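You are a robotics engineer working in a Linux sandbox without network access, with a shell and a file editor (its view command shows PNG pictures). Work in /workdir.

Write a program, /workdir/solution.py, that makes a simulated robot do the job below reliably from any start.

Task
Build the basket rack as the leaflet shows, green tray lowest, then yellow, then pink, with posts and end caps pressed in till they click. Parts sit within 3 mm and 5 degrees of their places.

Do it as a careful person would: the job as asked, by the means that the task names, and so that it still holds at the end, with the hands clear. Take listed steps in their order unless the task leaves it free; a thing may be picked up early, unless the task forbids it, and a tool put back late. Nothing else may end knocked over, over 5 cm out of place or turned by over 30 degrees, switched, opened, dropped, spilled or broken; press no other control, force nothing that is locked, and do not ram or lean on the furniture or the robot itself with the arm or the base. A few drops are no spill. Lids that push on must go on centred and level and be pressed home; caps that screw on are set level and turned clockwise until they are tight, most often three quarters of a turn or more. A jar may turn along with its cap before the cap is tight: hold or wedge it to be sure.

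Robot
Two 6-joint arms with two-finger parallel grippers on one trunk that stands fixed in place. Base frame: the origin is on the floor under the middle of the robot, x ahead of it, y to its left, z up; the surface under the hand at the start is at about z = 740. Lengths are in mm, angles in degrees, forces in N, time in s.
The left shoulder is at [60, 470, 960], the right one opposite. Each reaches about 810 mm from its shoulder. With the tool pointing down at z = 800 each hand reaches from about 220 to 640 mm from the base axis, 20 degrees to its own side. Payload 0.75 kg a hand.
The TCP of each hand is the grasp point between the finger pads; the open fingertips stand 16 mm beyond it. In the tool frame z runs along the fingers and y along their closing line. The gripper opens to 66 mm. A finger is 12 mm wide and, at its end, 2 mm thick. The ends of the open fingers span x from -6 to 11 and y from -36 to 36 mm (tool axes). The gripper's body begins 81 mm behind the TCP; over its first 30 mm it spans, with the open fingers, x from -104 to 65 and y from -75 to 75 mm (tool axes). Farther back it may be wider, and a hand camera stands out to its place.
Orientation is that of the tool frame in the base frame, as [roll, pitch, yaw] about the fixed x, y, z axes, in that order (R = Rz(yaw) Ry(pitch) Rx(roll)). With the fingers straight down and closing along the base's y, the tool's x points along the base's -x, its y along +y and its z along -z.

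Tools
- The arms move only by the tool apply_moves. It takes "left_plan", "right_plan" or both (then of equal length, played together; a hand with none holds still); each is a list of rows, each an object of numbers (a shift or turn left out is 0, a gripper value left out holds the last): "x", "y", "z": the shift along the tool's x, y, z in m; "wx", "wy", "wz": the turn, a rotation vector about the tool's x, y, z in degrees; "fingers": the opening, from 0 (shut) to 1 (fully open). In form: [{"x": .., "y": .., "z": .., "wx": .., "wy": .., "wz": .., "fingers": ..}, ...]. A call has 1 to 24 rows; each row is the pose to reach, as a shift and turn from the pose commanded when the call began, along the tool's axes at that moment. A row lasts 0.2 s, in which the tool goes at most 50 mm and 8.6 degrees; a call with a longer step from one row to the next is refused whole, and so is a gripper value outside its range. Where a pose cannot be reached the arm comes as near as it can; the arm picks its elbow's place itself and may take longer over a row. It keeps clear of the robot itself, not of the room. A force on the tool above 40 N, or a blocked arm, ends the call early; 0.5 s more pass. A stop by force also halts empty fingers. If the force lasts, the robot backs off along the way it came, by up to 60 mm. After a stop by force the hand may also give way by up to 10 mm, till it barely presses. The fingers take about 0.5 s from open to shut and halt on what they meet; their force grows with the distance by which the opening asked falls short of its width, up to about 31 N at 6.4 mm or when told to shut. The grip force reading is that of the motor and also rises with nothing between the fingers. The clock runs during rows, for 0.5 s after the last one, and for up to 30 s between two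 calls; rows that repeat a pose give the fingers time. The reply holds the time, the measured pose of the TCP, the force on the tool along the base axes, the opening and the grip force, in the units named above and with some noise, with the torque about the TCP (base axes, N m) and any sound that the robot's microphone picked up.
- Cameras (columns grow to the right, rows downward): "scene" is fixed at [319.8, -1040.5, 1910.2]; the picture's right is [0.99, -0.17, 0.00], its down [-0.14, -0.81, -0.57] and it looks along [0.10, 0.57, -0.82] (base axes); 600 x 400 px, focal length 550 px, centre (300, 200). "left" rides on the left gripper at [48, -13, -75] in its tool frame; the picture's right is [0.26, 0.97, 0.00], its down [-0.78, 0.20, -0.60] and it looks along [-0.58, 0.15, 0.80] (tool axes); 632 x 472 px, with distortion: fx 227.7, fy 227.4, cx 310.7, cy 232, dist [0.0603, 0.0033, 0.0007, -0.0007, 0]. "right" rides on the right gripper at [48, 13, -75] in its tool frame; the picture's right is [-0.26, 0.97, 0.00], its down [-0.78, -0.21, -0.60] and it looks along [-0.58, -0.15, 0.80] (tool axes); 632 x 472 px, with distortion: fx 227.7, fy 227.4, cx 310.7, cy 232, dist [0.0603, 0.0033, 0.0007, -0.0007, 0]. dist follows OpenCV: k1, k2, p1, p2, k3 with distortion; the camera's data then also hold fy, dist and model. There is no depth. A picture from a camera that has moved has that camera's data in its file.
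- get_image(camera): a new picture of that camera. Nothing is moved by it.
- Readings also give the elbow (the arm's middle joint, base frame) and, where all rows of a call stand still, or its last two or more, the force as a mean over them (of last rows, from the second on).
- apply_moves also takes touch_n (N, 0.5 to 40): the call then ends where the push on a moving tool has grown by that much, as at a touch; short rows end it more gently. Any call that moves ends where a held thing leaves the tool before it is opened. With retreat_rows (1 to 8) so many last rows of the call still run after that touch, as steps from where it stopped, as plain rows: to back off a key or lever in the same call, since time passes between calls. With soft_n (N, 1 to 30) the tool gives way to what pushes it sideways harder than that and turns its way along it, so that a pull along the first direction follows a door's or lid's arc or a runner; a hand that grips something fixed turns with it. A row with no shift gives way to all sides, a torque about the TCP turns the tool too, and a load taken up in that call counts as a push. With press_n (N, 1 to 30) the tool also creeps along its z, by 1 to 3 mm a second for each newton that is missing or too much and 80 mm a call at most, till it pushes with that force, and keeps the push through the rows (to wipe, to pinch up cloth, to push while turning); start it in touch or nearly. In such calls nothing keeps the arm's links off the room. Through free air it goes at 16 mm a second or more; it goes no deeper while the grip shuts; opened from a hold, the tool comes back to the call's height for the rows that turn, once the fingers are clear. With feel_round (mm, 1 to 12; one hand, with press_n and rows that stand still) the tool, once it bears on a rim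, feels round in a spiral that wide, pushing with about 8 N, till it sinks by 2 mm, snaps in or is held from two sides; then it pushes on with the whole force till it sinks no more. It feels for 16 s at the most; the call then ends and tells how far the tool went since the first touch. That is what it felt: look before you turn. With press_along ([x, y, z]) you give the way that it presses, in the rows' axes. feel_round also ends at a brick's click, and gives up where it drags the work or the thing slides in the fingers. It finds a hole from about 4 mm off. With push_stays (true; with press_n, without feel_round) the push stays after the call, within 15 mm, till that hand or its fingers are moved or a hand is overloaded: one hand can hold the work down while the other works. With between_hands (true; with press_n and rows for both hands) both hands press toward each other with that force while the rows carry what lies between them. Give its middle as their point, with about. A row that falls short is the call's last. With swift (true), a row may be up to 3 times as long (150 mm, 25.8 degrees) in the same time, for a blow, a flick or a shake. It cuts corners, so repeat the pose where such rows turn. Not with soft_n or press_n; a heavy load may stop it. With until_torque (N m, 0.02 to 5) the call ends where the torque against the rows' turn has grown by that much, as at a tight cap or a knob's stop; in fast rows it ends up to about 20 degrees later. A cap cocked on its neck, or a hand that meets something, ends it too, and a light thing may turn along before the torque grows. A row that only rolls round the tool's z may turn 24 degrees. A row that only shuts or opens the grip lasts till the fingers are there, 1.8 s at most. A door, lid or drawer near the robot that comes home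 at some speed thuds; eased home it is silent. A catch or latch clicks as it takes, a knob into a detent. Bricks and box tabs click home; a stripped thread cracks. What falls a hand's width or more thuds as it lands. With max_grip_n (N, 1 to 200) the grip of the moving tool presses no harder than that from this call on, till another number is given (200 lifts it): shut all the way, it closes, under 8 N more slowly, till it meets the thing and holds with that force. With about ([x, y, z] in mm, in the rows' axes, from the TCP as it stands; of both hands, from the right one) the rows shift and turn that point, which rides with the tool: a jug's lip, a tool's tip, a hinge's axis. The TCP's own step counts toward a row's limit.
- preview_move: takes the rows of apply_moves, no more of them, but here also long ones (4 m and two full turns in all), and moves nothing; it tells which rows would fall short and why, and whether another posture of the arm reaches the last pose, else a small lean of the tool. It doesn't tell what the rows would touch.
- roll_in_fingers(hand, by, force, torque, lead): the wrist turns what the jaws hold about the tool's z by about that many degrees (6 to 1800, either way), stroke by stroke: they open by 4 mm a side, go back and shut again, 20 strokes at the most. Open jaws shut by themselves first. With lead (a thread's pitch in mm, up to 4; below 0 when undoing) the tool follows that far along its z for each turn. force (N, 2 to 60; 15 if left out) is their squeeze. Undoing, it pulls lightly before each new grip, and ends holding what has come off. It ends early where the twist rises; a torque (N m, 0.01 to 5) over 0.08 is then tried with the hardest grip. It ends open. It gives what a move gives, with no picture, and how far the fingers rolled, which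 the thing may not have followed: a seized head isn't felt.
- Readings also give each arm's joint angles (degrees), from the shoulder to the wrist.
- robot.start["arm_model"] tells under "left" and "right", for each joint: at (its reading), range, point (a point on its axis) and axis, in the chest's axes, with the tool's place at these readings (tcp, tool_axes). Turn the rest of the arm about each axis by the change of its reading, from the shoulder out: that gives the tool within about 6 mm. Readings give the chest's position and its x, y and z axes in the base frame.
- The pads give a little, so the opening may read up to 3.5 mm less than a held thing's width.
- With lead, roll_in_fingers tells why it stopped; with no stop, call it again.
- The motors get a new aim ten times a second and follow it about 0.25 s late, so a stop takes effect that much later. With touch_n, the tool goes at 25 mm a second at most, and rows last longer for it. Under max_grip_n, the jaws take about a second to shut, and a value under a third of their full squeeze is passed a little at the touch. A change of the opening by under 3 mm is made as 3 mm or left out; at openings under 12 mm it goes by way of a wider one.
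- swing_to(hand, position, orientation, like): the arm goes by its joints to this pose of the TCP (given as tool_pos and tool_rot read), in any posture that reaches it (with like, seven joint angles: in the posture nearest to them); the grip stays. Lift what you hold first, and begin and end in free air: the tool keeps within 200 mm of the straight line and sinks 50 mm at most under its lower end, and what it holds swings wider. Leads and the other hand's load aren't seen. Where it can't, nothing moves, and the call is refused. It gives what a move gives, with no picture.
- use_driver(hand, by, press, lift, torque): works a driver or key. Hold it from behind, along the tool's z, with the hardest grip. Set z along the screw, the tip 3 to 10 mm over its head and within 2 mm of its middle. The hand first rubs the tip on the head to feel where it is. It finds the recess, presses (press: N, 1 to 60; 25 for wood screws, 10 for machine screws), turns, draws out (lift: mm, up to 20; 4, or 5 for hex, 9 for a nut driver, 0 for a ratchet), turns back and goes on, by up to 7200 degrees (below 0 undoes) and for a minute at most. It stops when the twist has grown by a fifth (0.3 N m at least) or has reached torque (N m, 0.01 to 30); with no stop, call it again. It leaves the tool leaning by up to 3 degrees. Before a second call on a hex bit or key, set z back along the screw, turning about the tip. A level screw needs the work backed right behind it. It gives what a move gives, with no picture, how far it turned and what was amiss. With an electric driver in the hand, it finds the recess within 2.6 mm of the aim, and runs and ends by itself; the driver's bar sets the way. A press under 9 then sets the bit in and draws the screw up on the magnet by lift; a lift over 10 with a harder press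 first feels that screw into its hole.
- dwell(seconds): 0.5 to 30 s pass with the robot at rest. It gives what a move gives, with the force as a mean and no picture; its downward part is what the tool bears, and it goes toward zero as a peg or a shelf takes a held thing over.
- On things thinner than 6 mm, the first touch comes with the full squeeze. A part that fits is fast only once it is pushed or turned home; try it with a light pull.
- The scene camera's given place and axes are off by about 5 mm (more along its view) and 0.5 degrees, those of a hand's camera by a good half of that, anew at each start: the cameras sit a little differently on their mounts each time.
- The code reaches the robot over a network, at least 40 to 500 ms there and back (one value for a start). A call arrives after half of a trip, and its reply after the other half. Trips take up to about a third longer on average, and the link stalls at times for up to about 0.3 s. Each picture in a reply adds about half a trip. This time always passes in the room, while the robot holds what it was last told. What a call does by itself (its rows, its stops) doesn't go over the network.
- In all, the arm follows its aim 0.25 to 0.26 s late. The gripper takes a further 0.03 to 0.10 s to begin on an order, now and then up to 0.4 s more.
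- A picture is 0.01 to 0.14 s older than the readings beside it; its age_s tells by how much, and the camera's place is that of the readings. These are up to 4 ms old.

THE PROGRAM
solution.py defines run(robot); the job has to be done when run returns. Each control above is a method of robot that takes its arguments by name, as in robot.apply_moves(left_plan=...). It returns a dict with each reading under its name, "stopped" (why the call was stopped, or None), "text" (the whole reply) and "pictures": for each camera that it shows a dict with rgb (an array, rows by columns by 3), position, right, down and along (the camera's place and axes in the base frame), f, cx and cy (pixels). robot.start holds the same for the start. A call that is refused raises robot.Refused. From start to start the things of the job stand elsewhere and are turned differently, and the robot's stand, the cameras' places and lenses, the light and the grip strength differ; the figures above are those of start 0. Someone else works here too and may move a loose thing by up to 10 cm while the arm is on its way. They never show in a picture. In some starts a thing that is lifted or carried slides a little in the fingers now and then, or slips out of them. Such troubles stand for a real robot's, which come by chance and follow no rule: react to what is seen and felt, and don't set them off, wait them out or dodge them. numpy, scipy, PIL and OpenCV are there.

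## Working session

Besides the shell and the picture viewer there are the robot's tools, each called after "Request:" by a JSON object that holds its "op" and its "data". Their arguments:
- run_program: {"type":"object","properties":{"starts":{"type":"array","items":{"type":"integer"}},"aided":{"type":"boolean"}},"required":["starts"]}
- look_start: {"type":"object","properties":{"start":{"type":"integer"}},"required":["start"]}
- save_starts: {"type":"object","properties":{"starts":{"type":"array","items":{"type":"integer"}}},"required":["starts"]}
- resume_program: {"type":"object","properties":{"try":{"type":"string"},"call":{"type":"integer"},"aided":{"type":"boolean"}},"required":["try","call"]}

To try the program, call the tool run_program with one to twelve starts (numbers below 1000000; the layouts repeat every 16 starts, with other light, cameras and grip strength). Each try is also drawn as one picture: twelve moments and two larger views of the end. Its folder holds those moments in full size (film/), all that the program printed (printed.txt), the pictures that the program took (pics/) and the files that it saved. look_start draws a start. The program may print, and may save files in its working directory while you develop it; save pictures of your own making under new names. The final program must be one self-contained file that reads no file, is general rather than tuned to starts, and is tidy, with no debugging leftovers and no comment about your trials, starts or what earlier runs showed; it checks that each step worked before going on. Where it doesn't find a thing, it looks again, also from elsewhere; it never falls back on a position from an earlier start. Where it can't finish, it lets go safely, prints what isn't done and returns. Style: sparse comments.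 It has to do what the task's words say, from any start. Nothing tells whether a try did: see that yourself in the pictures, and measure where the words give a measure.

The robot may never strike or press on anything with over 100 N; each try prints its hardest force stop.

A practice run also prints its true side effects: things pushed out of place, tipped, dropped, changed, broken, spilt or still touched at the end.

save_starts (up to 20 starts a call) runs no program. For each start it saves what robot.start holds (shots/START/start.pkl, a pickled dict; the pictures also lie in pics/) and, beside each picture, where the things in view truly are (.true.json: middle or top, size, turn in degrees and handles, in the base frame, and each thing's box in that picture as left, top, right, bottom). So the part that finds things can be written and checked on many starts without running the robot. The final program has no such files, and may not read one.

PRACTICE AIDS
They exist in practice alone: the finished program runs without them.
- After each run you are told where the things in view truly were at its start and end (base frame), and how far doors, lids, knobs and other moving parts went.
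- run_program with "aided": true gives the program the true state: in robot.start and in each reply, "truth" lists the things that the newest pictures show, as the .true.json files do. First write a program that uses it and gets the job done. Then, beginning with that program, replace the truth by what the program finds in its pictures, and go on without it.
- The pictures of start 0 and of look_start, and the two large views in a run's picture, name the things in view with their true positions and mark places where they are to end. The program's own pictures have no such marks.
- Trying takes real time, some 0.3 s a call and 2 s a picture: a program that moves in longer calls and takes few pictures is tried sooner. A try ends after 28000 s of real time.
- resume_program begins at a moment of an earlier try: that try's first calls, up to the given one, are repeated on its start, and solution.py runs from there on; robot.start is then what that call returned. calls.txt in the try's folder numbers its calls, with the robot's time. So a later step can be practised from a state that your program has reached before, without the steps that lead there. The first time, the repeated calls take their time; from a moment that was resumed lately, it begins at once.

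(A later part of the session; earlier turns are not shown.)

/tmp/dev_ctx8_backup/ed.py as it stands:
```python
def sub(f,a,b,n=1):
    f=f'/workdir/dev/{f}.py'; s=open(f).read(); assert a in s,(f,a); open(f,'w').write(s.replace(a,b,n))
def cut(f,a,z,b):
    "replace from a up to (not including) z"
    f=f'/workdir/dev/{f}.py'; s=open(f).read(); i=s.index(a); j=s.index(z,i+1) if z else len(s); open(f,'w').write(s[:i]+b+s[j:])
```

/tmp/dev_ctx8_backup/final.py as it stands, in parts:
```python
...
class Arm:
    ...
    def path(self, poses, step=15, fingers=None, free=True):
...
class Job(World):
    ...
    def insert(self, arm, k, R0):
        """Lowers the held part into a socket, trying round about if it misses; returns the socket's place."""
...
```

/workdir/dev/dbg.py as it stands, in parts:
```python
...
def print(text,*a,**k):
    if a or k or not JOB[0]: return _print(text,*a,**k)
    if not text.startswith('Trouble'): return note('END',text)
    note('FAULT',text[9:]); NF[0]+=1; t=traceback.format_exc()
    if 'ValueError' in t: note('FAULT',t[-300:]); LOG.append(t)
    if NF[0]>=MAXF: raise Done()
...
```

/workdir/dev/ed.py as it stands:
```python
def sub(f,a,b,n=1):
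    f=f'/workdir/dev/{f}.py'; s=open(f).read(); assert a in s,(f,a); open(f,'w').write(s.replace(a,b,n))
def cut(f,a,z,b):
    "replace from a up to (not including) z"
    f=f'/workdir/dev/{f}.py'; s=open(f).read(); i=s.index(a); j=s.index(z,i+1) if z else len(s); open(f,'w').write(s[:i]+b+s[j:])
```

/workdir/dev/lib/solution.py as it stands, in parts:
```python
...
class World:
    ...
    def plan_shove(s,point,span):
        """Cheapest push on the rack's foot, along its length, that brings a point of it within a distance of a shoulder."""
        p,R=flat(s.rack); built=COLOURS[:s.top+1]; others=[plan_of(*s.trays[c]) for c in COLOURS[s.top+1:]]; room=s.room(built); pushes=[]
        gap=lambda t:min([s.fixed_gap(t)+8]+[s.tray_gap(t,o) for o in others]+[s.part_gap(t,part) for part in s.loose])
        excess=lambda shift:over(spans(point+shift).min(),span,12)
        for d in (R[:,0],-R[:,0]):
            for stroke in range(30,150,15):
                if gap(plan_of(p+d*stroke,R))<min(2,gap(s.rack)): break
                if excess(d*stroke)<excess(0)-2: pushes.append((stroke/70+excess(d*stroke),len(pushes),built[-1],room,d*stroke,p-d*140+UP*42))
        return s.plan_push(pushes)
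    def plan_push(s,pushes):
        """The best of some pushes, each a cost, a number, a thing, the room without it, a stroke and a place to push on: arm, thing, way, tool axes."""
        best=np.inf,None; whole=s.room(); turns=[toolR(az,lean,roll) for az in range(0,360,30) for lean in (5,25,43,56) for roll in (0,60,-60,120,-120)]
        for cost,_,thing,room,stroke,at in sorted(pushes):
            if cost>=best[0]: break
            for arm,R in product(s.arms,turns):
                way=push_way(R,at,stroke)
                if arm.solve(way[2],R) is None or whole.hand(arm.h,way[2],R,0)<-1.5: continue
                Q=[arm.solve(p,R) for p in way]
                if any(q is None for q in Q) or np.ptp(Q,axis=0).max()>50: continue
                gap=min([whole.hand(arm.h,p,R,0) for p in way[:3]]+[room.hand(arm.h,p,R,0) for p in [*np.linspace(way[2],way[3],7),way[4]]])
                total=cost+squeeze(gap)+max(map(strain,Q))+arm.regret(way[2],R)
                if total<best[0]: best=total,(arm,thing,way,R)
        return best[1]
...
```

```bash
cd /workdir; cat dev/tidy.py | cut -c1-260
```

```text
"""Builds the final file from the sources: drops notes, gives longer names, lays the code out."""
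import ast,io,tokenize,heapq,textwrap,sys,re
W=110
src=''.join(open(f'/workdir/dev/{m}.py').read()+'\n' for m in 'base kin vis grid rev core find plan world job'.split())
T=ast.parse(src)
GLOBAL=dict(rpy='from_rpy',rv='from_rotvec',to_rv='to_rotvec',toolR='tool_axes',SH='SHOULDER',SG='JOINT_SIGN',L1='UPPER_ARM',A1='UPPER_BEND',L2='FOREARM',L3='HAND',LO='JOINT_MIN',HI='JOINT_MAX',
  fk='forward',ik='inverse',jac='jacobian',fkx='true_pose',grav='gravity',hold_R='hold_axes',MAPX='MAP_X',MAPY='MAP_Y',CHAN='FLOOR_CHANNEL',STIFF='STIFFNESS',edges='find_edges',kinds='classify')
ATTR=dict(a='axis',o='origin',c='centre',h='hand',x='errors',qc='command',b='bot',r='robot',w='opening',p0='p_read',R0='R_read')
KEY=dict(o='origin',a='axis',n='count',r='away',w='opening',q='posture')
LOCAL=[('h','hand','joints fk ik jac fkx joint_step forearm Arm.__init__ Arm.send Bot.__init__ Room.hand spans'),('h','held','Job.check_held'),('h','holder','World.fixed_gap'),
 ('v','view','kinds wood_tone grid_holes fit_pose outline_misses find_grid edges fit_round Arm.place Bot.calibrate top_map seen_in Part.refit Job.survey Job.study Job.update_parts Job.look Job.look_round Job.see_tray Job.confirm_tray Job.update_trays Job.check
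 ('g','grid','trusted Job.study Job.see_tray Job.update_trays'),('g','grip','grip_pose way_in try_grip held_as plan_grip World.plan_fetch World.plan_lay World.plan_relay Job.take Job.fetch Job.relay'),('g','gap','Room.hand World.site_cost'),('g','torque','fkx 
 ('w','opening','jaws Room.hand Room.posture route try_grip Job.travel Job.go'),('H','hole','seat_way plan_seat Job.check_sockets Job.find_socket Job.seat Job.insert Job.standing'),
 ('o','origin','View.hide contour outline fit_round Part.__init__ skin_of'),('a','axis','View.hide contour outline fit_round Part.__init__ skin_of rod hold_R grip_pose held_as turns frame basis Part.level'),
 ('x','errors','fkx Arm.eye Arm.place'),('r','reply','Arm.q Arm.send Arm.resync Bot.call'),('f','fit','Part.refit Job.find_socket Job.standing'),('s','score','find_parts'),('s','sin','Rz Ry local hold_R grav'),('c','cos','Rz Ry local hold_R grav'),
 ('m','margin','within'),('Q','postures','Arm.trace Arm.follow Arm.path try_grip plan_seat rim_cost haul World.plan_lay World.plan_nudge Job.plan_haul Job.carry Job.watch'),('S','solids','World.room')]
FN={}
for n in T.body:
    if isinstance(n,ast.FunctionDef): FN[n.name]=n
    if isinstance(n,ast.ClassDef): FN.update({f'{n.name}.{m.name}':m for m in n.body if isinstance(m,ast.FunctionDef)})
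def names(node): return [(n,f) for n in ast.walk(node) for f in ({ast.Name:'id',ast.arg:'arg',ast.FunctionDef:'name'}.get(type(n)),) if f]
def rename(node,old,new,where,own=False):
    N=[(n,f) for n,f in names(node) if n is not node and not (isinstance(n,ast.FunctionDef) and n in FN.values() and n not in T.body)]
    assert not any(getattr(n,f)==new for n,f in N),('clash',where,new)
    hits=[(n,f) for n,f in N if getattr(n,f)==old]; assert hits,('none',where,old)
    for n,f in hits: setattr(n,f,new)
    for n in ast.walk(node):
        if isinstance(n,ast.Nonlocal): n.names=[new if t==old else t for t in n.names]
for n in ast.walk(T):
    for field in ('body','orelse','finalbody'):
        b=getattr(n,field,None)
        if isinstance(b,list) and b:
            b[:]=[t for t in b if not (isinstance(t,ast.Expr) and isinstance(t.value,ast.Call) and getattr(t.value.func,'id','')=='note')]; assert b
for name,f in FN.items():
    if '.' in name:
        assert not any(isinstance(n,ast.Name) and n.id=='s' and isinstance(n.ctx,ast.Store) for n in ast.walk(f)),name
        rename(f,'s','self',name)
for old,new,where in LOCAL:
    for name in where.split(): rename(FN[name],old,new,name)
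for name,f in FN.items():
    bound={getattr(n,k) for n,k in names(f) if n is not f and not isinstance(getattr(n,'ctx',None),ast.Load)}
    for old in GLOBAL:
        if old in bound: rename(f,old,{'edges':'borders'}[old],name)
    used={n.id for n in ast.walk(f) if isinstance(n,ast.Name) and isinstance(n.ctx,ast.Load)}
    if bound-used-{'_','self'}: print('unused',name,bound-used-{'_','self'})
for old,new in GLOBAL.items(): rename(T,old,new,'module')
FN['Part.c'].name='centre'
for n in ast.walk(T):
    if isinstance(n,ast.Attribute): n.attr=ATTR.get(n.attr,n.attr)
    if isinstance(n,ast.Subscript) and isinstance(n.slice,ast.Constant): n.slice.value=KEY.get(n.slice.value,n.slice.value) if isinstance(n.slice.value,str) else n.slice.value
    if isinstance(n,ast.Call) and getattr(n.func,'id','')=='dict':
        for k in n.keywords: k.arg=KEY.get(k.arg,k.arg)
used={n.id for n in ast.walk(T) if isinstance(n,ast.Name) and isinstance(n.ctx,ast.Load)}|{n.attr for n in ast.walk(T) if isinstance(n,ast.Attribute) and isinstance(n.ctx,ast.Load)}|{n.value for n in ast.walk(T) if isinstance(n,ast.Constant) and isinstance(n.v
print('never read',{getattr(n,'name',None) or getattr(n,'id',None) or n.attr for n in ast.walk(T) if isinstance(n,(ast.FunctionDef,ast.ClassDef)) or isinstance(getattr(n,'ctx',None),ast.Store) and isinstance(n,(ast.Name,ast.Attribute))}-used-{'_','run','__init
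class Defs(ast.NodeTransformer):
    def visit_Assign(s,n):
        if not isinstance(n.value,ast.Lambda): return n
        return ast.fix_missing_locations(ast.copy_location(ast.FunctionDef(n.targets[0].id,n.value.args,[ast.Return(n.value.body)],[],None,None,[]),n))
T=Defs().visit(T)
attrs={n.attr for n in ast.walk(T) if isinstance(n,ast.Attribute) and isinstance(n.ctx,ast.Load)}
print('methods never called',[k for k,f in FN.items() if '.' in k and f.name not in attrs and f.name!='__init__'],'attrs never read',{n.attr for n in ast.walk(T) if isinstance(n,ast.Attribute)}-attrs)
P=ast._Precedence
class U(ast._Unparser):
    def bare(s,v):
        if isinstance(v,ast.Tuple): s.set_precedence(P.TUPLE,v)
    def visit_Assign(s,n): s.bare(n.value); super().visit_Assign(n)
    def visit_Return(s,n): s.bare(n.value); super().visit_Return(n)
    def visit_Yield(s,n): s.write('yield '); s.bare(n.value); s.traverse(n.value)
    def visit_Call(s,n):
        if len(n.args)==1 and not n.keywords and isinstance(n.args[0],ast.GeneratorExp): s.set_precedence(P.ATOM,n.func); s.traverse(n.func); s.traverse(n.args[0])
        else: super().visit_Call(n)
    def visit_BoolOp(s,n):
        op=s.boolops[type(n.op).__name__]; p=s.boolop_precedence[op]
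        with s.require_parens(p,n):
            for i,v in enumerate(n.values):
                if i: s.write(f' {op} ')
                s.set_precedence(P.NOT,v); s.traverse(v)
    def visit_Starred(s,n): s.write('*'); s.set_precedence(P.EXPR,n.value); s.traverse(n.value)
    def visit_Constant(s,n):
        if isinstance(n.value,float): s.write(repr(n.value).replace('e-0','e-'))
        else: super().visit_Constant(n)
    def visit_Expr(s,n):
        if isinstance(n.value,ast.Constant) and n.value.value.startswith('#'): s.fill(n.value.value)
        else: super().visit_Expr(n)
    def _write_docstring(s,n): s.fill('"""'+n.value+'"""')
    def get_raw_docstring(s,n):
        d=super().get_raw_docstring(n); return d if d and not d.value.startswith('#') else None
def tokens(code):
    out=[]; inside=0
    for t in tokenize.generate_tokens(io.StringIO(code).readline):
        if t.type==tokenize.FSTRING_START:
            inside+=1
            if inside==1: start=t.start[1]
        elif t.type==tokenize.FSTRING_END:
            inside-=1
            if not inside: out.append((start,t.end[1]))
        elif not inside and t.string.strip(): out.append((t.start[1],t.end[1]))
    return [(code[a:b],a>0 and code[a-1]==' ') for a,b in out]
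RANK={'for':0,'if':1,'else':1,'or':3,'and':4,'<':7,'>':7,'>=':7,'|':8,'&':8,'+':9,'-':9,'*':12,'/':12,'@':12}
def layout(code,indent,ease=0):
    K=tokens(code); n=len(K); depth=[]; group=[]; stack=[-1]; rank=[None]*n; waits=set()
    for i,(t,space) in enumerate(K):
        if t in ')]}': stack.pop()
        depth.append(len(stack)-1); group.append(stack[-1]); before=K[i-1][0]
        if depth[i] and space and before==',' and stack[-1] not in waits: rank[i]=0
        elif depth[i] and space and t in RANK and K[i+1][1]: rank[i]=RANK[t]
        if t in ('for','lambda'): waits.add(stack[-1])
        if t in ('in',':'): waits.discard(stack[-1])
        if t in '([{': stack.append(i)
    least={g:min([rank[i] for i in range(n) if group[i]==g and rank[i] is not None],default=0) for g in set(group)}
    extra=4 if code.endswith(':') else 0
    heap=[(0,0,indent,(),(),indent)]; seen=set()
    while heap:
        cost,i,col,stack,breaks,left=heapq.heappop(heap)
        if i==n:
            at=dict(breaks); return cost,' '*indent+''.join(('\n'+' '*at[j] if j in at else ' '*sp)+t for j,(t,sp) in enumerate(K))
        if (i,col,stack) in seen: continue
        seen.add((i,col,stack)); t,space=K[i]; r=rank[i]; passed=stack if r is None else stack[:-1]+((*stack[-1][:2],min(r,stack[-1][2])),)
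        ways=[(cost+(70 if r is not None and r<stack[-1][1] else 0),col+space,passed,breaks,left)]; outer=tuple((a,99,99) for a,_,_ in stack[:-1])
        if r is not None:
            c=stack[-1][0]+(4 if extra and stack[-1][0]==indent+4 else 0)
            price=100+35*depth[i]-ease*(depth[i]==1)+25*(r>least[group[i]])+70*(r>stack[-1][2])+r+(W-col)**2/400
            ways.append((cost+price,c,outer+((stack[-1][0],r,99),),breaks+((i,c),),c))
        elif i and K[i-1][0] in '([{' and t not in ')]}':
            c=left+4+extra
            ways.append((cost+135+35*depth[i]+(W-col)**2/400,c,outer+((c,0,99),),breaks+((i,c),),c))
        for c,x,st,br,l in ways:
            x+=len(t)
            if x>W: continue
            if t in '([{': st=st+((x,0,99),)
            if t in ')]}': st=st[:-1]
            heapq.heappush(heap,(c,i+1,x,st,br,l))
    return 1e9,None
def wrap(line):
    code=line.lstrip(); indent=len(line)-len(code); pad=' '*indent
    if len(line)<=W: return line
    if code.startswith('#'): return textwrap.fill(code[2:],W,initial_indent=pad+'# ',subsequent_indent=pad+'# ')
    if code.startswith('"""'): return textwrap.fill(code,W,initial_indent=pad,subsequent_indent=pad)
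    ways=[layout(code,indent)]; m=re.match(r'(if |elif |while )(.*)(:)$|(return |yield |[^=(]*? [-+*|&]?= )(.*)()$',code)
    if m:
        a,b,c=[g for g in m.groups() if g is not None]; cost,text=layout(f'{a}({b}){c}',indent,28); ways.append((cost+2,text))
    assert min(ways,key=lambda t:t[0])[1],line
    return min(ways,key=lambda t:t[0])[1]
def text(node): return '\n'.join(wrap(l) for l in U().visit(node).split('\n') if l)
doc=T.body[0].value.value; head,body=doc.split('\n\n'); out='"""'+head+'\n\n'+'\n\n'.join(textwrap.fill(' '.join(p.split()),W) for p in body.split('\n|'))+'\n"""\n'; last='import'
for n in T.body[1:]:
    t=text(n); kind='def' if isinstance(n,(ast.FunctionDef,ast.ClassDef)) else 'import' if isinstance(n,(ast.Import,ast.ImportFrom)) else 'set'
    if t.startswith('#'):
        kind='note' if t.endswith('.') else 'head'
        if kind=='head': t='# ---- '+t[2:]+' ----'
    if isinstance(n,ast.ClassDef): t=re.sub(r'(?<!@property)\n(    (def |@))',r'\n\n\1',t).replace(':\n\n    def __init__',':\n    def __init__')
    t=re.sub(r'(?<![:\n])(?<!@property)\n( +def )',r'\n\n\1',t)
    gap=0 if last=='note' else 2 if 'def' in (kind,last) or kind=='head' else 1 if last=='head' or kind=='note' or t=='import cv2' else 0
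    out+='\n'*gap+t+'\n'; last=kind
lines=out.split('\n'); inner=[m for f in ast.walk(ast.parse(out)) if isinstance(f,ast.FunctionDef) for m in ast.walk(f) if isinstance(m,ast.FunctionDef) and m is not f]
for end in sorted({m.end_lineno for m in inner},reverse=True):
    if lines[end].strip(): lines.insert(end,'')
out='\n'.join(lines)
def core(t):
    for n in ast.walk(t):
        if isinstance(getattr(n,'body',None),list): n.body=[b for b in n.body if not (isinstance(b,ast.Expr) and isinstance(b.value,ast.Constant))]
    return ast.dump(t)
assert core(ast.parse(out))==core(T)
open(sys.argv[1],'w').write(out); print(len(lines),'lines')
```

```bash
cd /workdir; sed -i 's/haul World.plan_lay World.plan_nudge Job.plan_haul/haul World.plan_lay World.plan_push Job.plan_haul/; s/plan_grip World.plan_fetch World.plan_lay/plan_grip World.plan_fetch World.in_reach World.plan_lay/' dev/tidy.py; python3 dev/tidy.py /workdir/dev/final.py; diff dev/final_034.py dev/final.py
```

```text
unused furniture {'edges'}
unused route {'up'}
never read set()
methods never called ['Job.fetch', 'Job.relay', 'Job.nudge', 'Job.shove', 'Job.take_tray'] attrs never read set()
2720 lines
1370c1370
<         drag = tilt < LOCK
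---
>         drag = tilt != LOCK
1463a1464,1468
> def fitting(trays, n, k):
>     p, R = trays[COLOURS[n]]
>     return Part('cap' if n == 2 else 'post', p + R @ SOCKETS[k] - UP * SPIGOT, UP)
> 
> 
1476a1482
>         self.drags = 0
1491,1493c1497
<         return [Part('cap' if n == 2 else 'post',
<                      self.trays[COLOURS[n]][0] + self.trays[COLOURS[n]][1] @ SOCKETS[k] - UP * SPIGOT, UP)
<                 for n, k in self.seated]
---
>         return [fitting(self.trays, n, k) for n, k in self.seated]
1526,1528c1530
<         for n, k in seated:
<             p, R = trays[COLOURS[n]]
<             solids.append(solid_of(Part('cap' if n == 2 else 'post', p + R @ SOCKETS[k] - UP * SPIGOT, UP)))
---
>         solids += [solid_of(fitting(trays, n, k)) for n, k in seated if COLOURS[n] not in skip]
1554c1556
<         cost = (sum(over(d, 680, 25) for d in spans(p + SOCKETS @ R.T).min(0))
---
>         cost = (sum(over(d, 680, 25) + over(d, 708, 5) for d in spans(p + SOCKETS @ R.T).min(0))
1563,1564c1565,1570
<         best = min((t for t in sites if self.fixed_gap(t) > 12), key=self.site_cost, default=self.rack)
<         self.site = best if self.site_cost(best) + 2 < self.site_cost(self.rack) else self.rack
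---
>         self.site = min((t for t in sites if self.fixed_gap(t) > 12), key=self.site_cost, default=self.rack)
> 
>     def misplaced(self):
>         """Whether the green tray is still bare and worth moving to the site."""
>         return (not self.seated and self.drags < 6
>                 and self.site_cost(self.rack) > self.site_cost(self.site) + 3)
1598a1605,1611
>     def in_reach(self, arm, k):
>         """Whether the arm gets to a socket with a grip that it can take on the table."""
>         part = Part(self.kind, self.socket(k), UP)
>         grips = [grip for _, grip, _ in grip_styles(part) if grip['away'][0] == 1 and grip['lean'] < 60
>                  and not grip['flip']]
>         return any(self.plan_socket(arm, held_as(part, grip), [k], self.room())[0] < 9 for grip in grips)
> 
1676,1677c1689
<         """Cheapest push with shut fingers that gets one of the parts out of a corner: arm, part, tool pose,
<         stroke."""
---
>         """Cheapest push with shut fingers that gets one of the parts out of a corner."""
1679d1690
<         whole = self.room()
1699a1711,1740
>         return self.plan_push(pushes)
> 
>     def plan_shove(self, point, span):
>         """Cheapest push on the rack's foot, along its length, that brings a point of it within a distance of
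>         a shoulder."""
>         p, R = flat(self.rack)
>         built = COLOURS[:self.top + 1]
>         others = [plan_of(*self.trays[c]) for c in COLOURS[self.top + 1:]]
>         room = self.room(built)
>         pushes = []
> 
>         def gap(t):
>             return min([self.fixed_gap(t) + 8] + [self.tray_gap(t, o) for o in others]
>                        + [self.part_gap(t, part) for part in self.loose])
> 
>         def excess(shift):
>             return over(spans(point + shift).min(), span, 12)
> 
>         for d in (R[:, 0], -R[:, 0]):
>             for stroke in range(30, 150, 15):
>                 if gap(plan_of(p + d * stroke, R)) < min(2, gap(self.rack)):
>                     break
>                 if excess(d * stroke) < excess(0) - 2:
>                     pushes.append((stroke / 70 + excess(d * stroke), len(pushes), built[-1], room, d * stroke,
>                                    p - d * 140 + UP * 42))
>         return self.plan_push(pushes)
> 
>     def plan_push(self, pushes):
>         """The best of some pushes, each a cost, a number, a thing, the room without it, a stroke and a place
>         to push on: arm, thing, way, tool axes."""
1700a1742
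>         whole = self.room()
1703c1745
<         for cost, _, part, room, stroke, at in sorted(pushes):
---
>         for cost, _, thing, room, stroke, at in sorted(pushes):
1717c1759
<                     best = total, (arm, part, way, R)
---
>                     best = total, (arm, thing, way, R)
1733,1734c1775,1776
<             grips += [(1.5 + abs(along) / 100, RimGrip(side, lean, 28, along)) for side in (90, 270)
<                       for lean in (5, -5) for along in (0, 40, -40)]
---
>             grips += [(tilt / 18 + abs(along) / 100, RimGrip(side, lean, tilt, along)) for side in (90, 270)
>                       for lean in (5, -5) for tilt in (28, 45) for along in (0, 40, -40)]
1790,1804c1832,1846
<         if self.top == 0 and not self.seated:
<             if self.site is None:
<                 self.choose_site()
<             if np.hypot(*(self.site - self.rack)[:2]) > 15:
<                 for colour in COLOURS[1:]:
<                     if self.tray_gap(self.site, plan_of(*self.trays[colour])) < 10:
<                         move = self.plan_shift(colour)
<                         if move:
<                             return 'take_tray', colour, *move
<                 move = self.plan_relay([p for p in self.loose if self.part_gap(self.site, p) < 6])
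<                 if move:
<                     return 'relay', *move
<                 move = self.plan_carry('green', flat(self.site))[1]
<                 if move:
<                     return 'take_tray', 'green', *move
---
>         if self.site is None:
>             self.choose_site()
>         if self.misplaced():
>             for colour in COLOURS[1:]:
>                 if self.tray_gap(self.site, plan_of(*self.trays[colour])) < 10:
>                     move = self.plan_shift(colour)
>                     if move:
>                         return 'take_tray', colour, *move
>             move = self.plan_relay([p for p in self.loose if self.part_gap(self.site, p) < 6])
>             if move:
>                 return 'relay', *move
>             move = self.plan_carry('green', flat(self.site))[1]
>             self.drags += 1
>             if move:
>                 return 'take_tray', 'green', *move
1809a1852
>         remote = []
1832c1875,1878
<             move = self.plan_relay(parts, taker)
---
>             if self.in_reach(taker, k):
>                 move = self.plan_relay(parts, taker)
>             else:
>                 remote.append(k)
1834a1881,1884
>         for k in remote:
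>             move = self.plan_shove(self.socket(k), 700)
>             if move:
>                 return 'shove', *move
1843c1893,1897
<         return move and ('take_tray', colour, *move)
---
>         if move:
>             return 'take_tray', colour, *move
>         p, R = flat(self.rack)
>         move = self.plan_shove(p + R[:, 0] * 135 * np.sign(R[:, 0] @ (self.trays[colour][0] - p)), 620)
>         return move and ('shove', *move)
2347a2402,2407
>     def push(self, arm, way, R, shift=0):
>         arm.servo(way[1] + shift, R, n=2)
>         arm.servo(way[2] + shift, R, step=6, n=2)
>         arm.line(way[3], R, step=6, free=False)
>         arm.line(way[4], R, step=10)
> 
2353,2356c2413
<             arm.servo(way[1] + part.centre - self.focus, R, n=2)
<             arm.servo(way[2] + part.centre - self.focus, R, step=6, n=2)
<             arm.line(way[3], R, step=6, free=False)
<             arm.line(way[4], R, step=10)
---
>             self.push(arm, way, R, part.centre - self.focus)
2358a2416,2425
>     def shove(self, arm, colour, way, R):
>         p, axes = self.trays[colour]
>         self.focus = p
>         self.intent = arm, (way[2], R)
>         self.go(arm, arm.solve(way[0], R), 0)
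>         self.push(arm, way, R)
>         self.focus = p + (way[3] - way[2]) * 0.9
>         self.place_tray(colour, self.focus, axes)
>         self.rescan(self.focus)
> 
2584c2651
<             if self.retry and self.held.kind == self.kind:
---
>             if self.retry and self.held.kind == self.kind and not self.misplaced():
```

```bash
cd /workdir; python3 - <<'E'
import sys; sys.path.insert(0,'dev')
from ed import *
sub('world',"The best of some pushes, each a cost, a number, a thing, the room without it, a stroke and a place to push on: arm, thing, way, tool axes.","Picks from pushes, given as (cost, number, thing, room without it, stroke, place to push on), the cheapest that an arm can make: arm, thing, way, tool axes.")
sub('world',"Cheapest push on the rack's foot, along its length, that brings a point of it within a distance of a shoulder.","Cheapest lengthwise push on the rack's foot that brings a point within span of a shoulder.")
E
python3 dev/tidy.py /workdir/dev/final.py && cp dev/final.py solution.py && cp dev/final.py dev/final_038.py && python3 -m py_compile solution.py
```

```text
unused furniture {'edges'}
unused route {'up'}
never read set()
methods never called ['Job.fetch', 'Job.relay', 'Job.nudge', 'Job.shove', 'Job.take_tray'] attrs never read set()
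2719 lines
```

Request:
{"op": "run_program", "data": {"starts": [38,39,40,41,42,43]}}

```text
start 38: the program ran to its end; ended at 921 s after 596 calls; force stops 0; side effects: none; picture: runs/038_start38/film.png
truly, at the start (base frame, mm): basket tray middle [580.0, -165.0, 762.0], turned -88.0 degrees; basket tray middle [568.0, 170.0, 762.0], turned -87.0 degrees; basket tray middle [599.0, -487.0, 762.0], turned -95.0 degrees; rack post middle [360.0, 156.0, 751.0], turned -144.0 degrees; rack post middle [412.0, 17.0, 786.0], turned -90.0 degrees; rack post middle [412.0, -38.0, 786.0], turned -90.0 degrees; rack post middle [403.0, -137.0, 750.0], turned -103.0 degrees; rack post middle [452.0, -213.0, 751.0], turned 92.0 degrees; rack post middle [412.0, -283.0, 786.0], turned -90.0 degrees; rack post middle [412.0, -338.0, 786.0], turned -90.0 degrees; rack post middle [460.0, -517.0, 751.0], turned 72.0 degrees; end cap middle [435.0, 260.0, 750.0], turned -91.0 degrees; end cap middle [447.0, 146.0, 750.0], turned -99.0 degrees; end cap middle [337.0, -333.0, 750.0], turned -175.0 degrees; end cap middle [392.0, -574.0, 750.0], turned -48.0 degrees
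truly, at the end (base frame, mm): basket tray middle [559.0, -22.0, 762.0], turned -88.0 degrees; basket tray middle [559.0, -22.0, 872.0], turned -88.0 degrees; basket tray middle [559.0, -22.0, 982.0], turned -88.0 degrees; rack post middle [628.0, 106.0, 930.0], turned 171.0 degrees; rack post middle [481.0, 102.0, 820.0], turned -87.0 degrees; rack post middle [637.0, -146.0, 820.0], turned 163.0 degrees; rack post middle [490.0, -151.0, 930.0], turned -159.0 degrees; rack post middle [480.0, 101.0, 930.0], turned -138.0 degrees; rack post middle [637.0, -146.0, 930.0], turned -166.0 degrees; rack post middle [489.0, -151.0, 820.0], turned -99.0 degrees; end cap middle [628.0, 106.0, 1008.0], turned -19.0 degrees; end cap middle [480.0, 101.0, 1008.0], turned 6.0 degrees; end cap middle [490.0, -151.0, 1008.0], turned 65.0 degrees; end cap middle [637.0, -146.0, 1008.0], turned -92.0 degrees
Trouble: the socket is not where it was
The rack is built: all posts and end caps have clicked.

start 39: the program ran to its end; ended at 843 s after 546 calls; force stops 0; side effects: none; picture: runs/038_start39/film.png
truly, at the start (base frame, mm): basket tray middle [572.0, -160.0, 762.0], turned -90.0 degrees; basket tray middle [568.0, 166.0, 762.0], turned -94.0 degrees; basket tray middle [580.0, -470.0, 762.0], turned -91.0 degrees; rack post middle [412.0, 72.0, 786.0], turned -90.0 degrees; rack post middle [412.0, 17.0, 786.0], turned -90.0 degrees; rack post middle [412.0, -38.0, 786.0], turned -90.0 degrees; rack post middle [439.0, -135.0, 751.0], turned 20.0 degrees; rack post middle [442.0, -198.0, 751.0], turned 108.0 degrees; rack post middle [412.0, -283.0, 786.0], turned -90.0 degrees; rack post middle [337.0, -260.0, 782.0], turned -96.0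 degrees; rack post middle [443.0, -428.0, 751.0], turned -116.0 degrees; end cap middle [364.0, 128.0, 750.0], turned -73.0 degrees; end cap middle [440.0, 140.0, 750.0], turned -126.0 degrees; end cap middle [380.0, -558.0, 750.0], turned -39.0 degrees; end cap middle [424.0, -608.0, 750.0], turned 143.0 degrees; leaflet middle [802.0, -147.0, 873.0], turned -85.0 degrees
truly, at the end (base frame, mm): basket tray middle [547.0, -10.0, 762.0], turned -85.0 degrees; basket tray middle [547.0, -11.0, 872.0], turned -85.0 degrees; basket tray middle [547.0, -10.0, 982.0], turned -85.0 degrees; rack post middle [463.0, 109.0, 820.0], turned -89.0 degrees; rack post middle [630.0, -130.0, 820.0], turned -119.0 degrees; rack post middle [483.0, -143.0, 930.0], turned -98.0 degrees; rack post middle [483.0, -142.0, 820.0], turned -101.0 degrees; rack post middle [630.0, -131.0, 930.0], turned -30.0 degrees; rack post middle [463.0, 109.0, 930.0], turned -151.0 degrees; end cap middle [463.0, 109.0, 1008.0], turned -103.0 degrees; end cap middle [610.0, 122.0, 1008.0], turned -85.0 degrees; end cap middle [631.0, -130.0, 1008.0], turned 113.0 degrees
Trouble: the yellow tray is not where it was
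Trouble: stopped in row 17 (right hand): the held thing left the tool; the commanded pose is now the measured one
The rack is built: all posts and end caps have clicked.

start 40: the program ran to its end; ended at 948 s after 554 calls; force stops 0; side effects: none; picture: runs/038_start40/film.png
truly, at the start (base frame, mm): basket tray middle [591.0, -147.0, 762.0], turned -87.0 degrees; basket tray middle [562.0, 181.0, 762.0], turned -97.0 degrees; basket tray middle [584.0, -500.0, 762.0], turned -88.0 degrees; rack post middle [356.0, 114.0, 751.0], turned -70.0 degrees; rack post middle [412.0, 17.0, 786.0], turned -90.0 degrees; rack post middle [412.0, -38.0, 786.0], turned -90.0 degrees; rack post middle [417.0, -182.0, 751.0], turned 81.0 degrees; rack post middle [466.0, -253.0, 751.0], turned -92.0 degrees; rack post middle [412.0, -283.0, 786.0], turned -90.0 degrees; rack post middle [412.0, -338.0, 786.0], turned -90.0 degrees; rack post middle [380.0, -450.0, 750.0], turned -123.0 degrees; end cap middle [331.0, 203.0, 750.0], turned -105.0 degrees; end cap middle [426.0, 176.0, 750.0], turned 114.0 degrees; end cap middle [416.0, -491.0, 750.0], turned -107.0 degrees; end cap middle [458.0, -588.0, 750.0], turned 52.0 degrees
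truly, at the end (base frame, mm): basket tray middle [566.0, -20.0, 762.0], turned -86.0 degrees; basket tray middle [566.0, -19.0, 872.0], turned -86.0 degrees; basket tray middle [566.0, -19.0, 982.0], turned -86.0 degrees; rack post middle [631.0, 112.0, 930.0], turned 170.0 degrees; rack post middle [631.0, 111.0, 820.0], turned -151.0 degrees; rack post middle [484.0, 101.0, 820.0], turned -90.0 degrees; rack post middle [484.0, 102.0, 930.0], turned -59.0 degrees; rack post middle [501.0, -150.0, 930.0], turned -78.0 degrees; rack post middle [501.0, -151.0, 820.0], turned 21.0 degrees; rack post middle [648.0, -141.0, 820.0], turned -129.0 degrees; rack post middle [648.0, -140.0, 930.0], turned -32.0 degrees; end cap middle [632.0, 112.0, 1008.0], turned -19.0 degrees; end cap middle [484.0, 102.0, 1008.0], turned -140.0 degrees; end cap middle [501.0, -149.0, 1008.0], turned -2.0 degrees; end cap middle [648.0, -140.0, 1008.0], turned 175.0 degrees
The rack is built: all posts and end caps have clicked.

start 41: the program ran to its end; ended at 852 s after 526 calls; force stops 0; side effects: none; picture: runs/038_start41/film.png
truly, at the start (base frame, mm): basket tray middle [606.0, -157.0, 762.0], turned -93.0 degrees; basket tray middle [583.0, 190.0, 762.0], turned -83.0 degrees; basket tray middle [751.0, -516.0, 762.0], turned -79.0 degrees; rack post middle [336.0, 132.0, 751.0], turned -83.0 degrees; rack post middle [412.0, 18.0, 786.0], turned -90.0 degrees; rack post middle [412.0, -37.0, 786.0], turned -90.0 degrees; rack post middle [420.0, -128.0, 754.0], turned -173.0 degrees; rack post middle [407.0, -164.0, 750.0], turned 124.0 degrees; rack post middle [412.0, -282.0, 786.0], turned -90.0 degrees; rack post middle [412.0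, -337.0, 786.0], turned -90.0 degrees; rack post middle [522.0, -360.0, 751.0], turned -146.0 degrees; end cap middle [397.0, 204.0, 750.0], turned -94.0 degrees; end cap middle [447.0, 172.0, 750.0], turned -100.0 degrees; end cap middle [347.0, -429.0, 750.0], turned -88.0 degrees; end cap middle [400.0, -496.0, 750.0], turned 27.0 degrees
truly, at the end (base frame, mm): basket tray middle [562.0, -18.0, 762.0], turned -87.0 degrees; basket tray middle [561.0, -18.0, 872.0], turned -87.0 degrees; basket tray middle [561.0, -19.0, 982.0], turned -87.0 degrees; rack post middle [628.0, 112.0, 930.0], turned -180.0 degrees; rack post middle [495.0, -148.0, 820.0], turned -95.0 degrees; rack post middle [494.0, -148.0, 930.0], turned -49.0 degrees; rack post middle [642.0, -140.0, 930.0], turned -168.0 degrees; rack post middle [642.0, -140.0, 820.0], turned -135.0 degrees; rack post middle [481.0, 104.0, 930.0], turned -101.0 degrees; end cap middle [628.0, 111.0, 1008.0], turned -5.0 degrees; end cap middle [480.0, 104.0, 1008.0], turned 5.0 degrees; end cap middle [494.0, -148.0, 1008.0], turned 152.0 degrees; end cap middle [641.0, -141.0, 1008.0], turned -32.0 degrees
Trouble: the yellow tray is not where it was
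The rack is built: all posts and end caps have clicked.

start 42: the program ran to its end; ended at 911 s after 537 calls; force stops 0; side effects: none; picture: runs/038_start42/film.png
truly, at the start (base frame, mm): basket tray middle [571.0, -171.0, 762.0], turned -92.0 degrees; basket tray middle [572.0, 155.0, 762.0], turned -90.0 degrees; basket tray middle [619.0, -510.0, 762.0], turned -81.0 degrees; rack post middle [411.0, 127.0, 751.0], turned 84.0 degrees; rack post middle [412.0, 17.0, 786.0], turned -90.0 degrees; rack post middle [412.0, -38.0, 786.0], turned -90.0 degrees; rack post middle [444.0, -175.0, 751.0], turned 98.0 degrees; rack post middle [412.0, -228.0, 786.0], turned -90.0 degrees; rack post middle [412.0, -283.0, 786.0], turned -90.0 degrees; rack post middle [412.0, -338.0, 786.0], turned -90.0 degrees; rack post middle [437.0, -423.0, 754.0], turned -69.0 degrees; end cap middle [432.0, 192.0, 750.0], turned -110.0 degrees; end cap middle [429.0, 147.0, 750.0], turned 82.0 degrees; end cap middle [345.0, -397.0, 750.0], turned 161.0 degrees; end cap middle [458.0, -469.0, 750.0], turned -15.0 degrees; leaflet middle [795.0, -112.0, 873.0], turned -94.0 degrees
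truly, at the end (base frame, mm): basket tray middle [565.0, -23.0, 762.0], turned -90.0 degrees; basket tray middle [565.0, -24.0, 872.0], turned -90.0 degrees; basket tray middle [564.0, -24.0, 982.0], turned -90.0 degrees; rack post middle [640.0, 102.0, 930.0], turned 123.0 degrees; rack post middle [490.0, -149.0, 930.0], turned -90.0 degrees; rack post middle [637.0, -151.0, 930.0], turned -168.0 degrees; rack post middle [490.0, -149.0, 820.0], turned -100.0 degrees; rack post middle [638.0, -150.0, 820.0], turned 154.0 degrees; rack post middle [492.0, 103.0, 930.0], turned -128.0 degrees; end cap middle [639.0, 102.0, 1008.0], turned -40.0 degrees; end cap middle [492.0, 103.0, 1008.0], turned -172.0 degrees; end cap middle [490.0, -149.0, 1008.0], turned 56.0 degrees; end cap middle [637.0, -150.0, 1008.0], turned -58.0 degrees
The rack is built: all posts and end caps have clicked.

start 43: the program ran to its end; ended at 1097 s after 651 calls; force stops 0; side effects: none; picture: runs/038_start43/film.png
truly, at the start (base frame, mm): basket tray middle [581.0, -170.0, 762.0], turned -93.0 degrees; basket tray middle [604.0, 199.0, 762.0], turned -84.0 degrees; basket tray middle [563.0, -490.0, 762.0], turned -92.0 degrees; rack post middle [441.0, 114.0, 750.0], turned 87.0 degrees; rack post middle [455.0, 37.0, 751.0], turned 86.0 degrees; rack post middle [412.0, -38.0, 786.0], turned -90.0 degrees; rack post middle [447.0, -97.0, 751.0], turned -103.0 degrees; rack post middle [381.0, -168.0, 751.0], turned 55.0 degrees; rack post middle [412.0, -283.0, 786.0], turned -90.0 degrees; rack post middle [412.0, -338.0, 786.0], turned -90.0 degrees; rack post middle [412.0, -393.0, 786.0], turned -90.0 degrees; end cap middle [351.0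, 124.0, 750.0], turned -91.0 degrees; end cap middle [393.0, 167.0, 750.0], turned -100.0 degrees; end cap middle [351.0, -471.0, 750.0], turned 102.0 degrees; end cap middle [379.0, -602.0, 750.0], turned 166.0 degrees
truly, at the end (base frame, mm): basket tray middle [597.0, -16.0, 762.0], turned -91.0 degrees; basket tray middle [597.0, -15.0, 872.0], turned -92.0 degrees; basket tray middle [597.0, -15.0, 982.0], turned -92.0 degrees; rack post middle [674.0, 108.0, 820.0], turned 83.0 degrees; rack post middle [527.0, 112.0, 820.0], turned -85.0 degrees; rack post middle [527.0, 113.0, 930.0], turned -144.0 degrees; rack post middle [674.0, 109.0, 930.0], turned -37.0 degrees; rack post middle [520.0, -140.0, 930.0], turned -66.0 degrees; rack post middle [668.0, -143.0, 930.0], turned -166.0 degrees; rack post middle [520.0, -140.0, 820.0], turned -105.0 degrees; end cap middle [527.0, 114.0, 1008.0], turned 67.0 degrees; end cap middle [675.0, 109.0, 1008.0], turned -20.0 degrees; end cap middle [520.0, -139.0, 1008.0], turned -3.0 degrees; end cap middle [668.0, -143.0, 1008.0], turned -53.0 degrees
Trouble: the socket is not where it was
Trouble: the part is not where it was
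Trouble: the part is not where it was
Trouble: the tray is not in the hand
Trouble: stopped in row 6 (left hand): the held thing left the tool; the commanded pose is now the measured one
The rack is built: all posts and end caps have clicked.
```

```bash
cd /workdir; python3 - <<'E'
import cv2,glob,numpy as np,os
f=sorted(glob.glob('/workdir/runs/038_start39/pics/*.png'),key=lambda x:int(os.path.basename(x).split('_')[0]))
g=sorted(glob.glob('/workdir/runs/038_start39/film/*.png')); print([os.path.basename(x) for x in f[-12:]],g[-2:])
a=np.hstack([cv2.resize(cv2.imread(x),(640,420)) for x in (f[-3],g[-1])])
cv2.imwrite('/workdir/v/a.png',np.vstack([a,cv2.imread('/workdir/runs/038_start43/film.png')[:600]]))
E
grep -v -E 'apply_moves$|get_image$' runs/038_start43/calls.txt runs/038_start39/calls.txt | head
```

```text
['546_right.png', '548_right.png', '559_right.png', '561_right.png', '563_right.png', '565_right.png', '567_right.png', '570_right.png', '573_right.png', '580_right.png', '584_right.png', '586_right.png'] ['/workdir/runs/038_start39/film/10_722s.png', '/workdir/runs/038_start39/film/11_843s.png']
runs/038_start43/calls.txt:586 1003.6 s swing_to
runs/038_start39/calls.txt:505 777.1 s swing_to
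```

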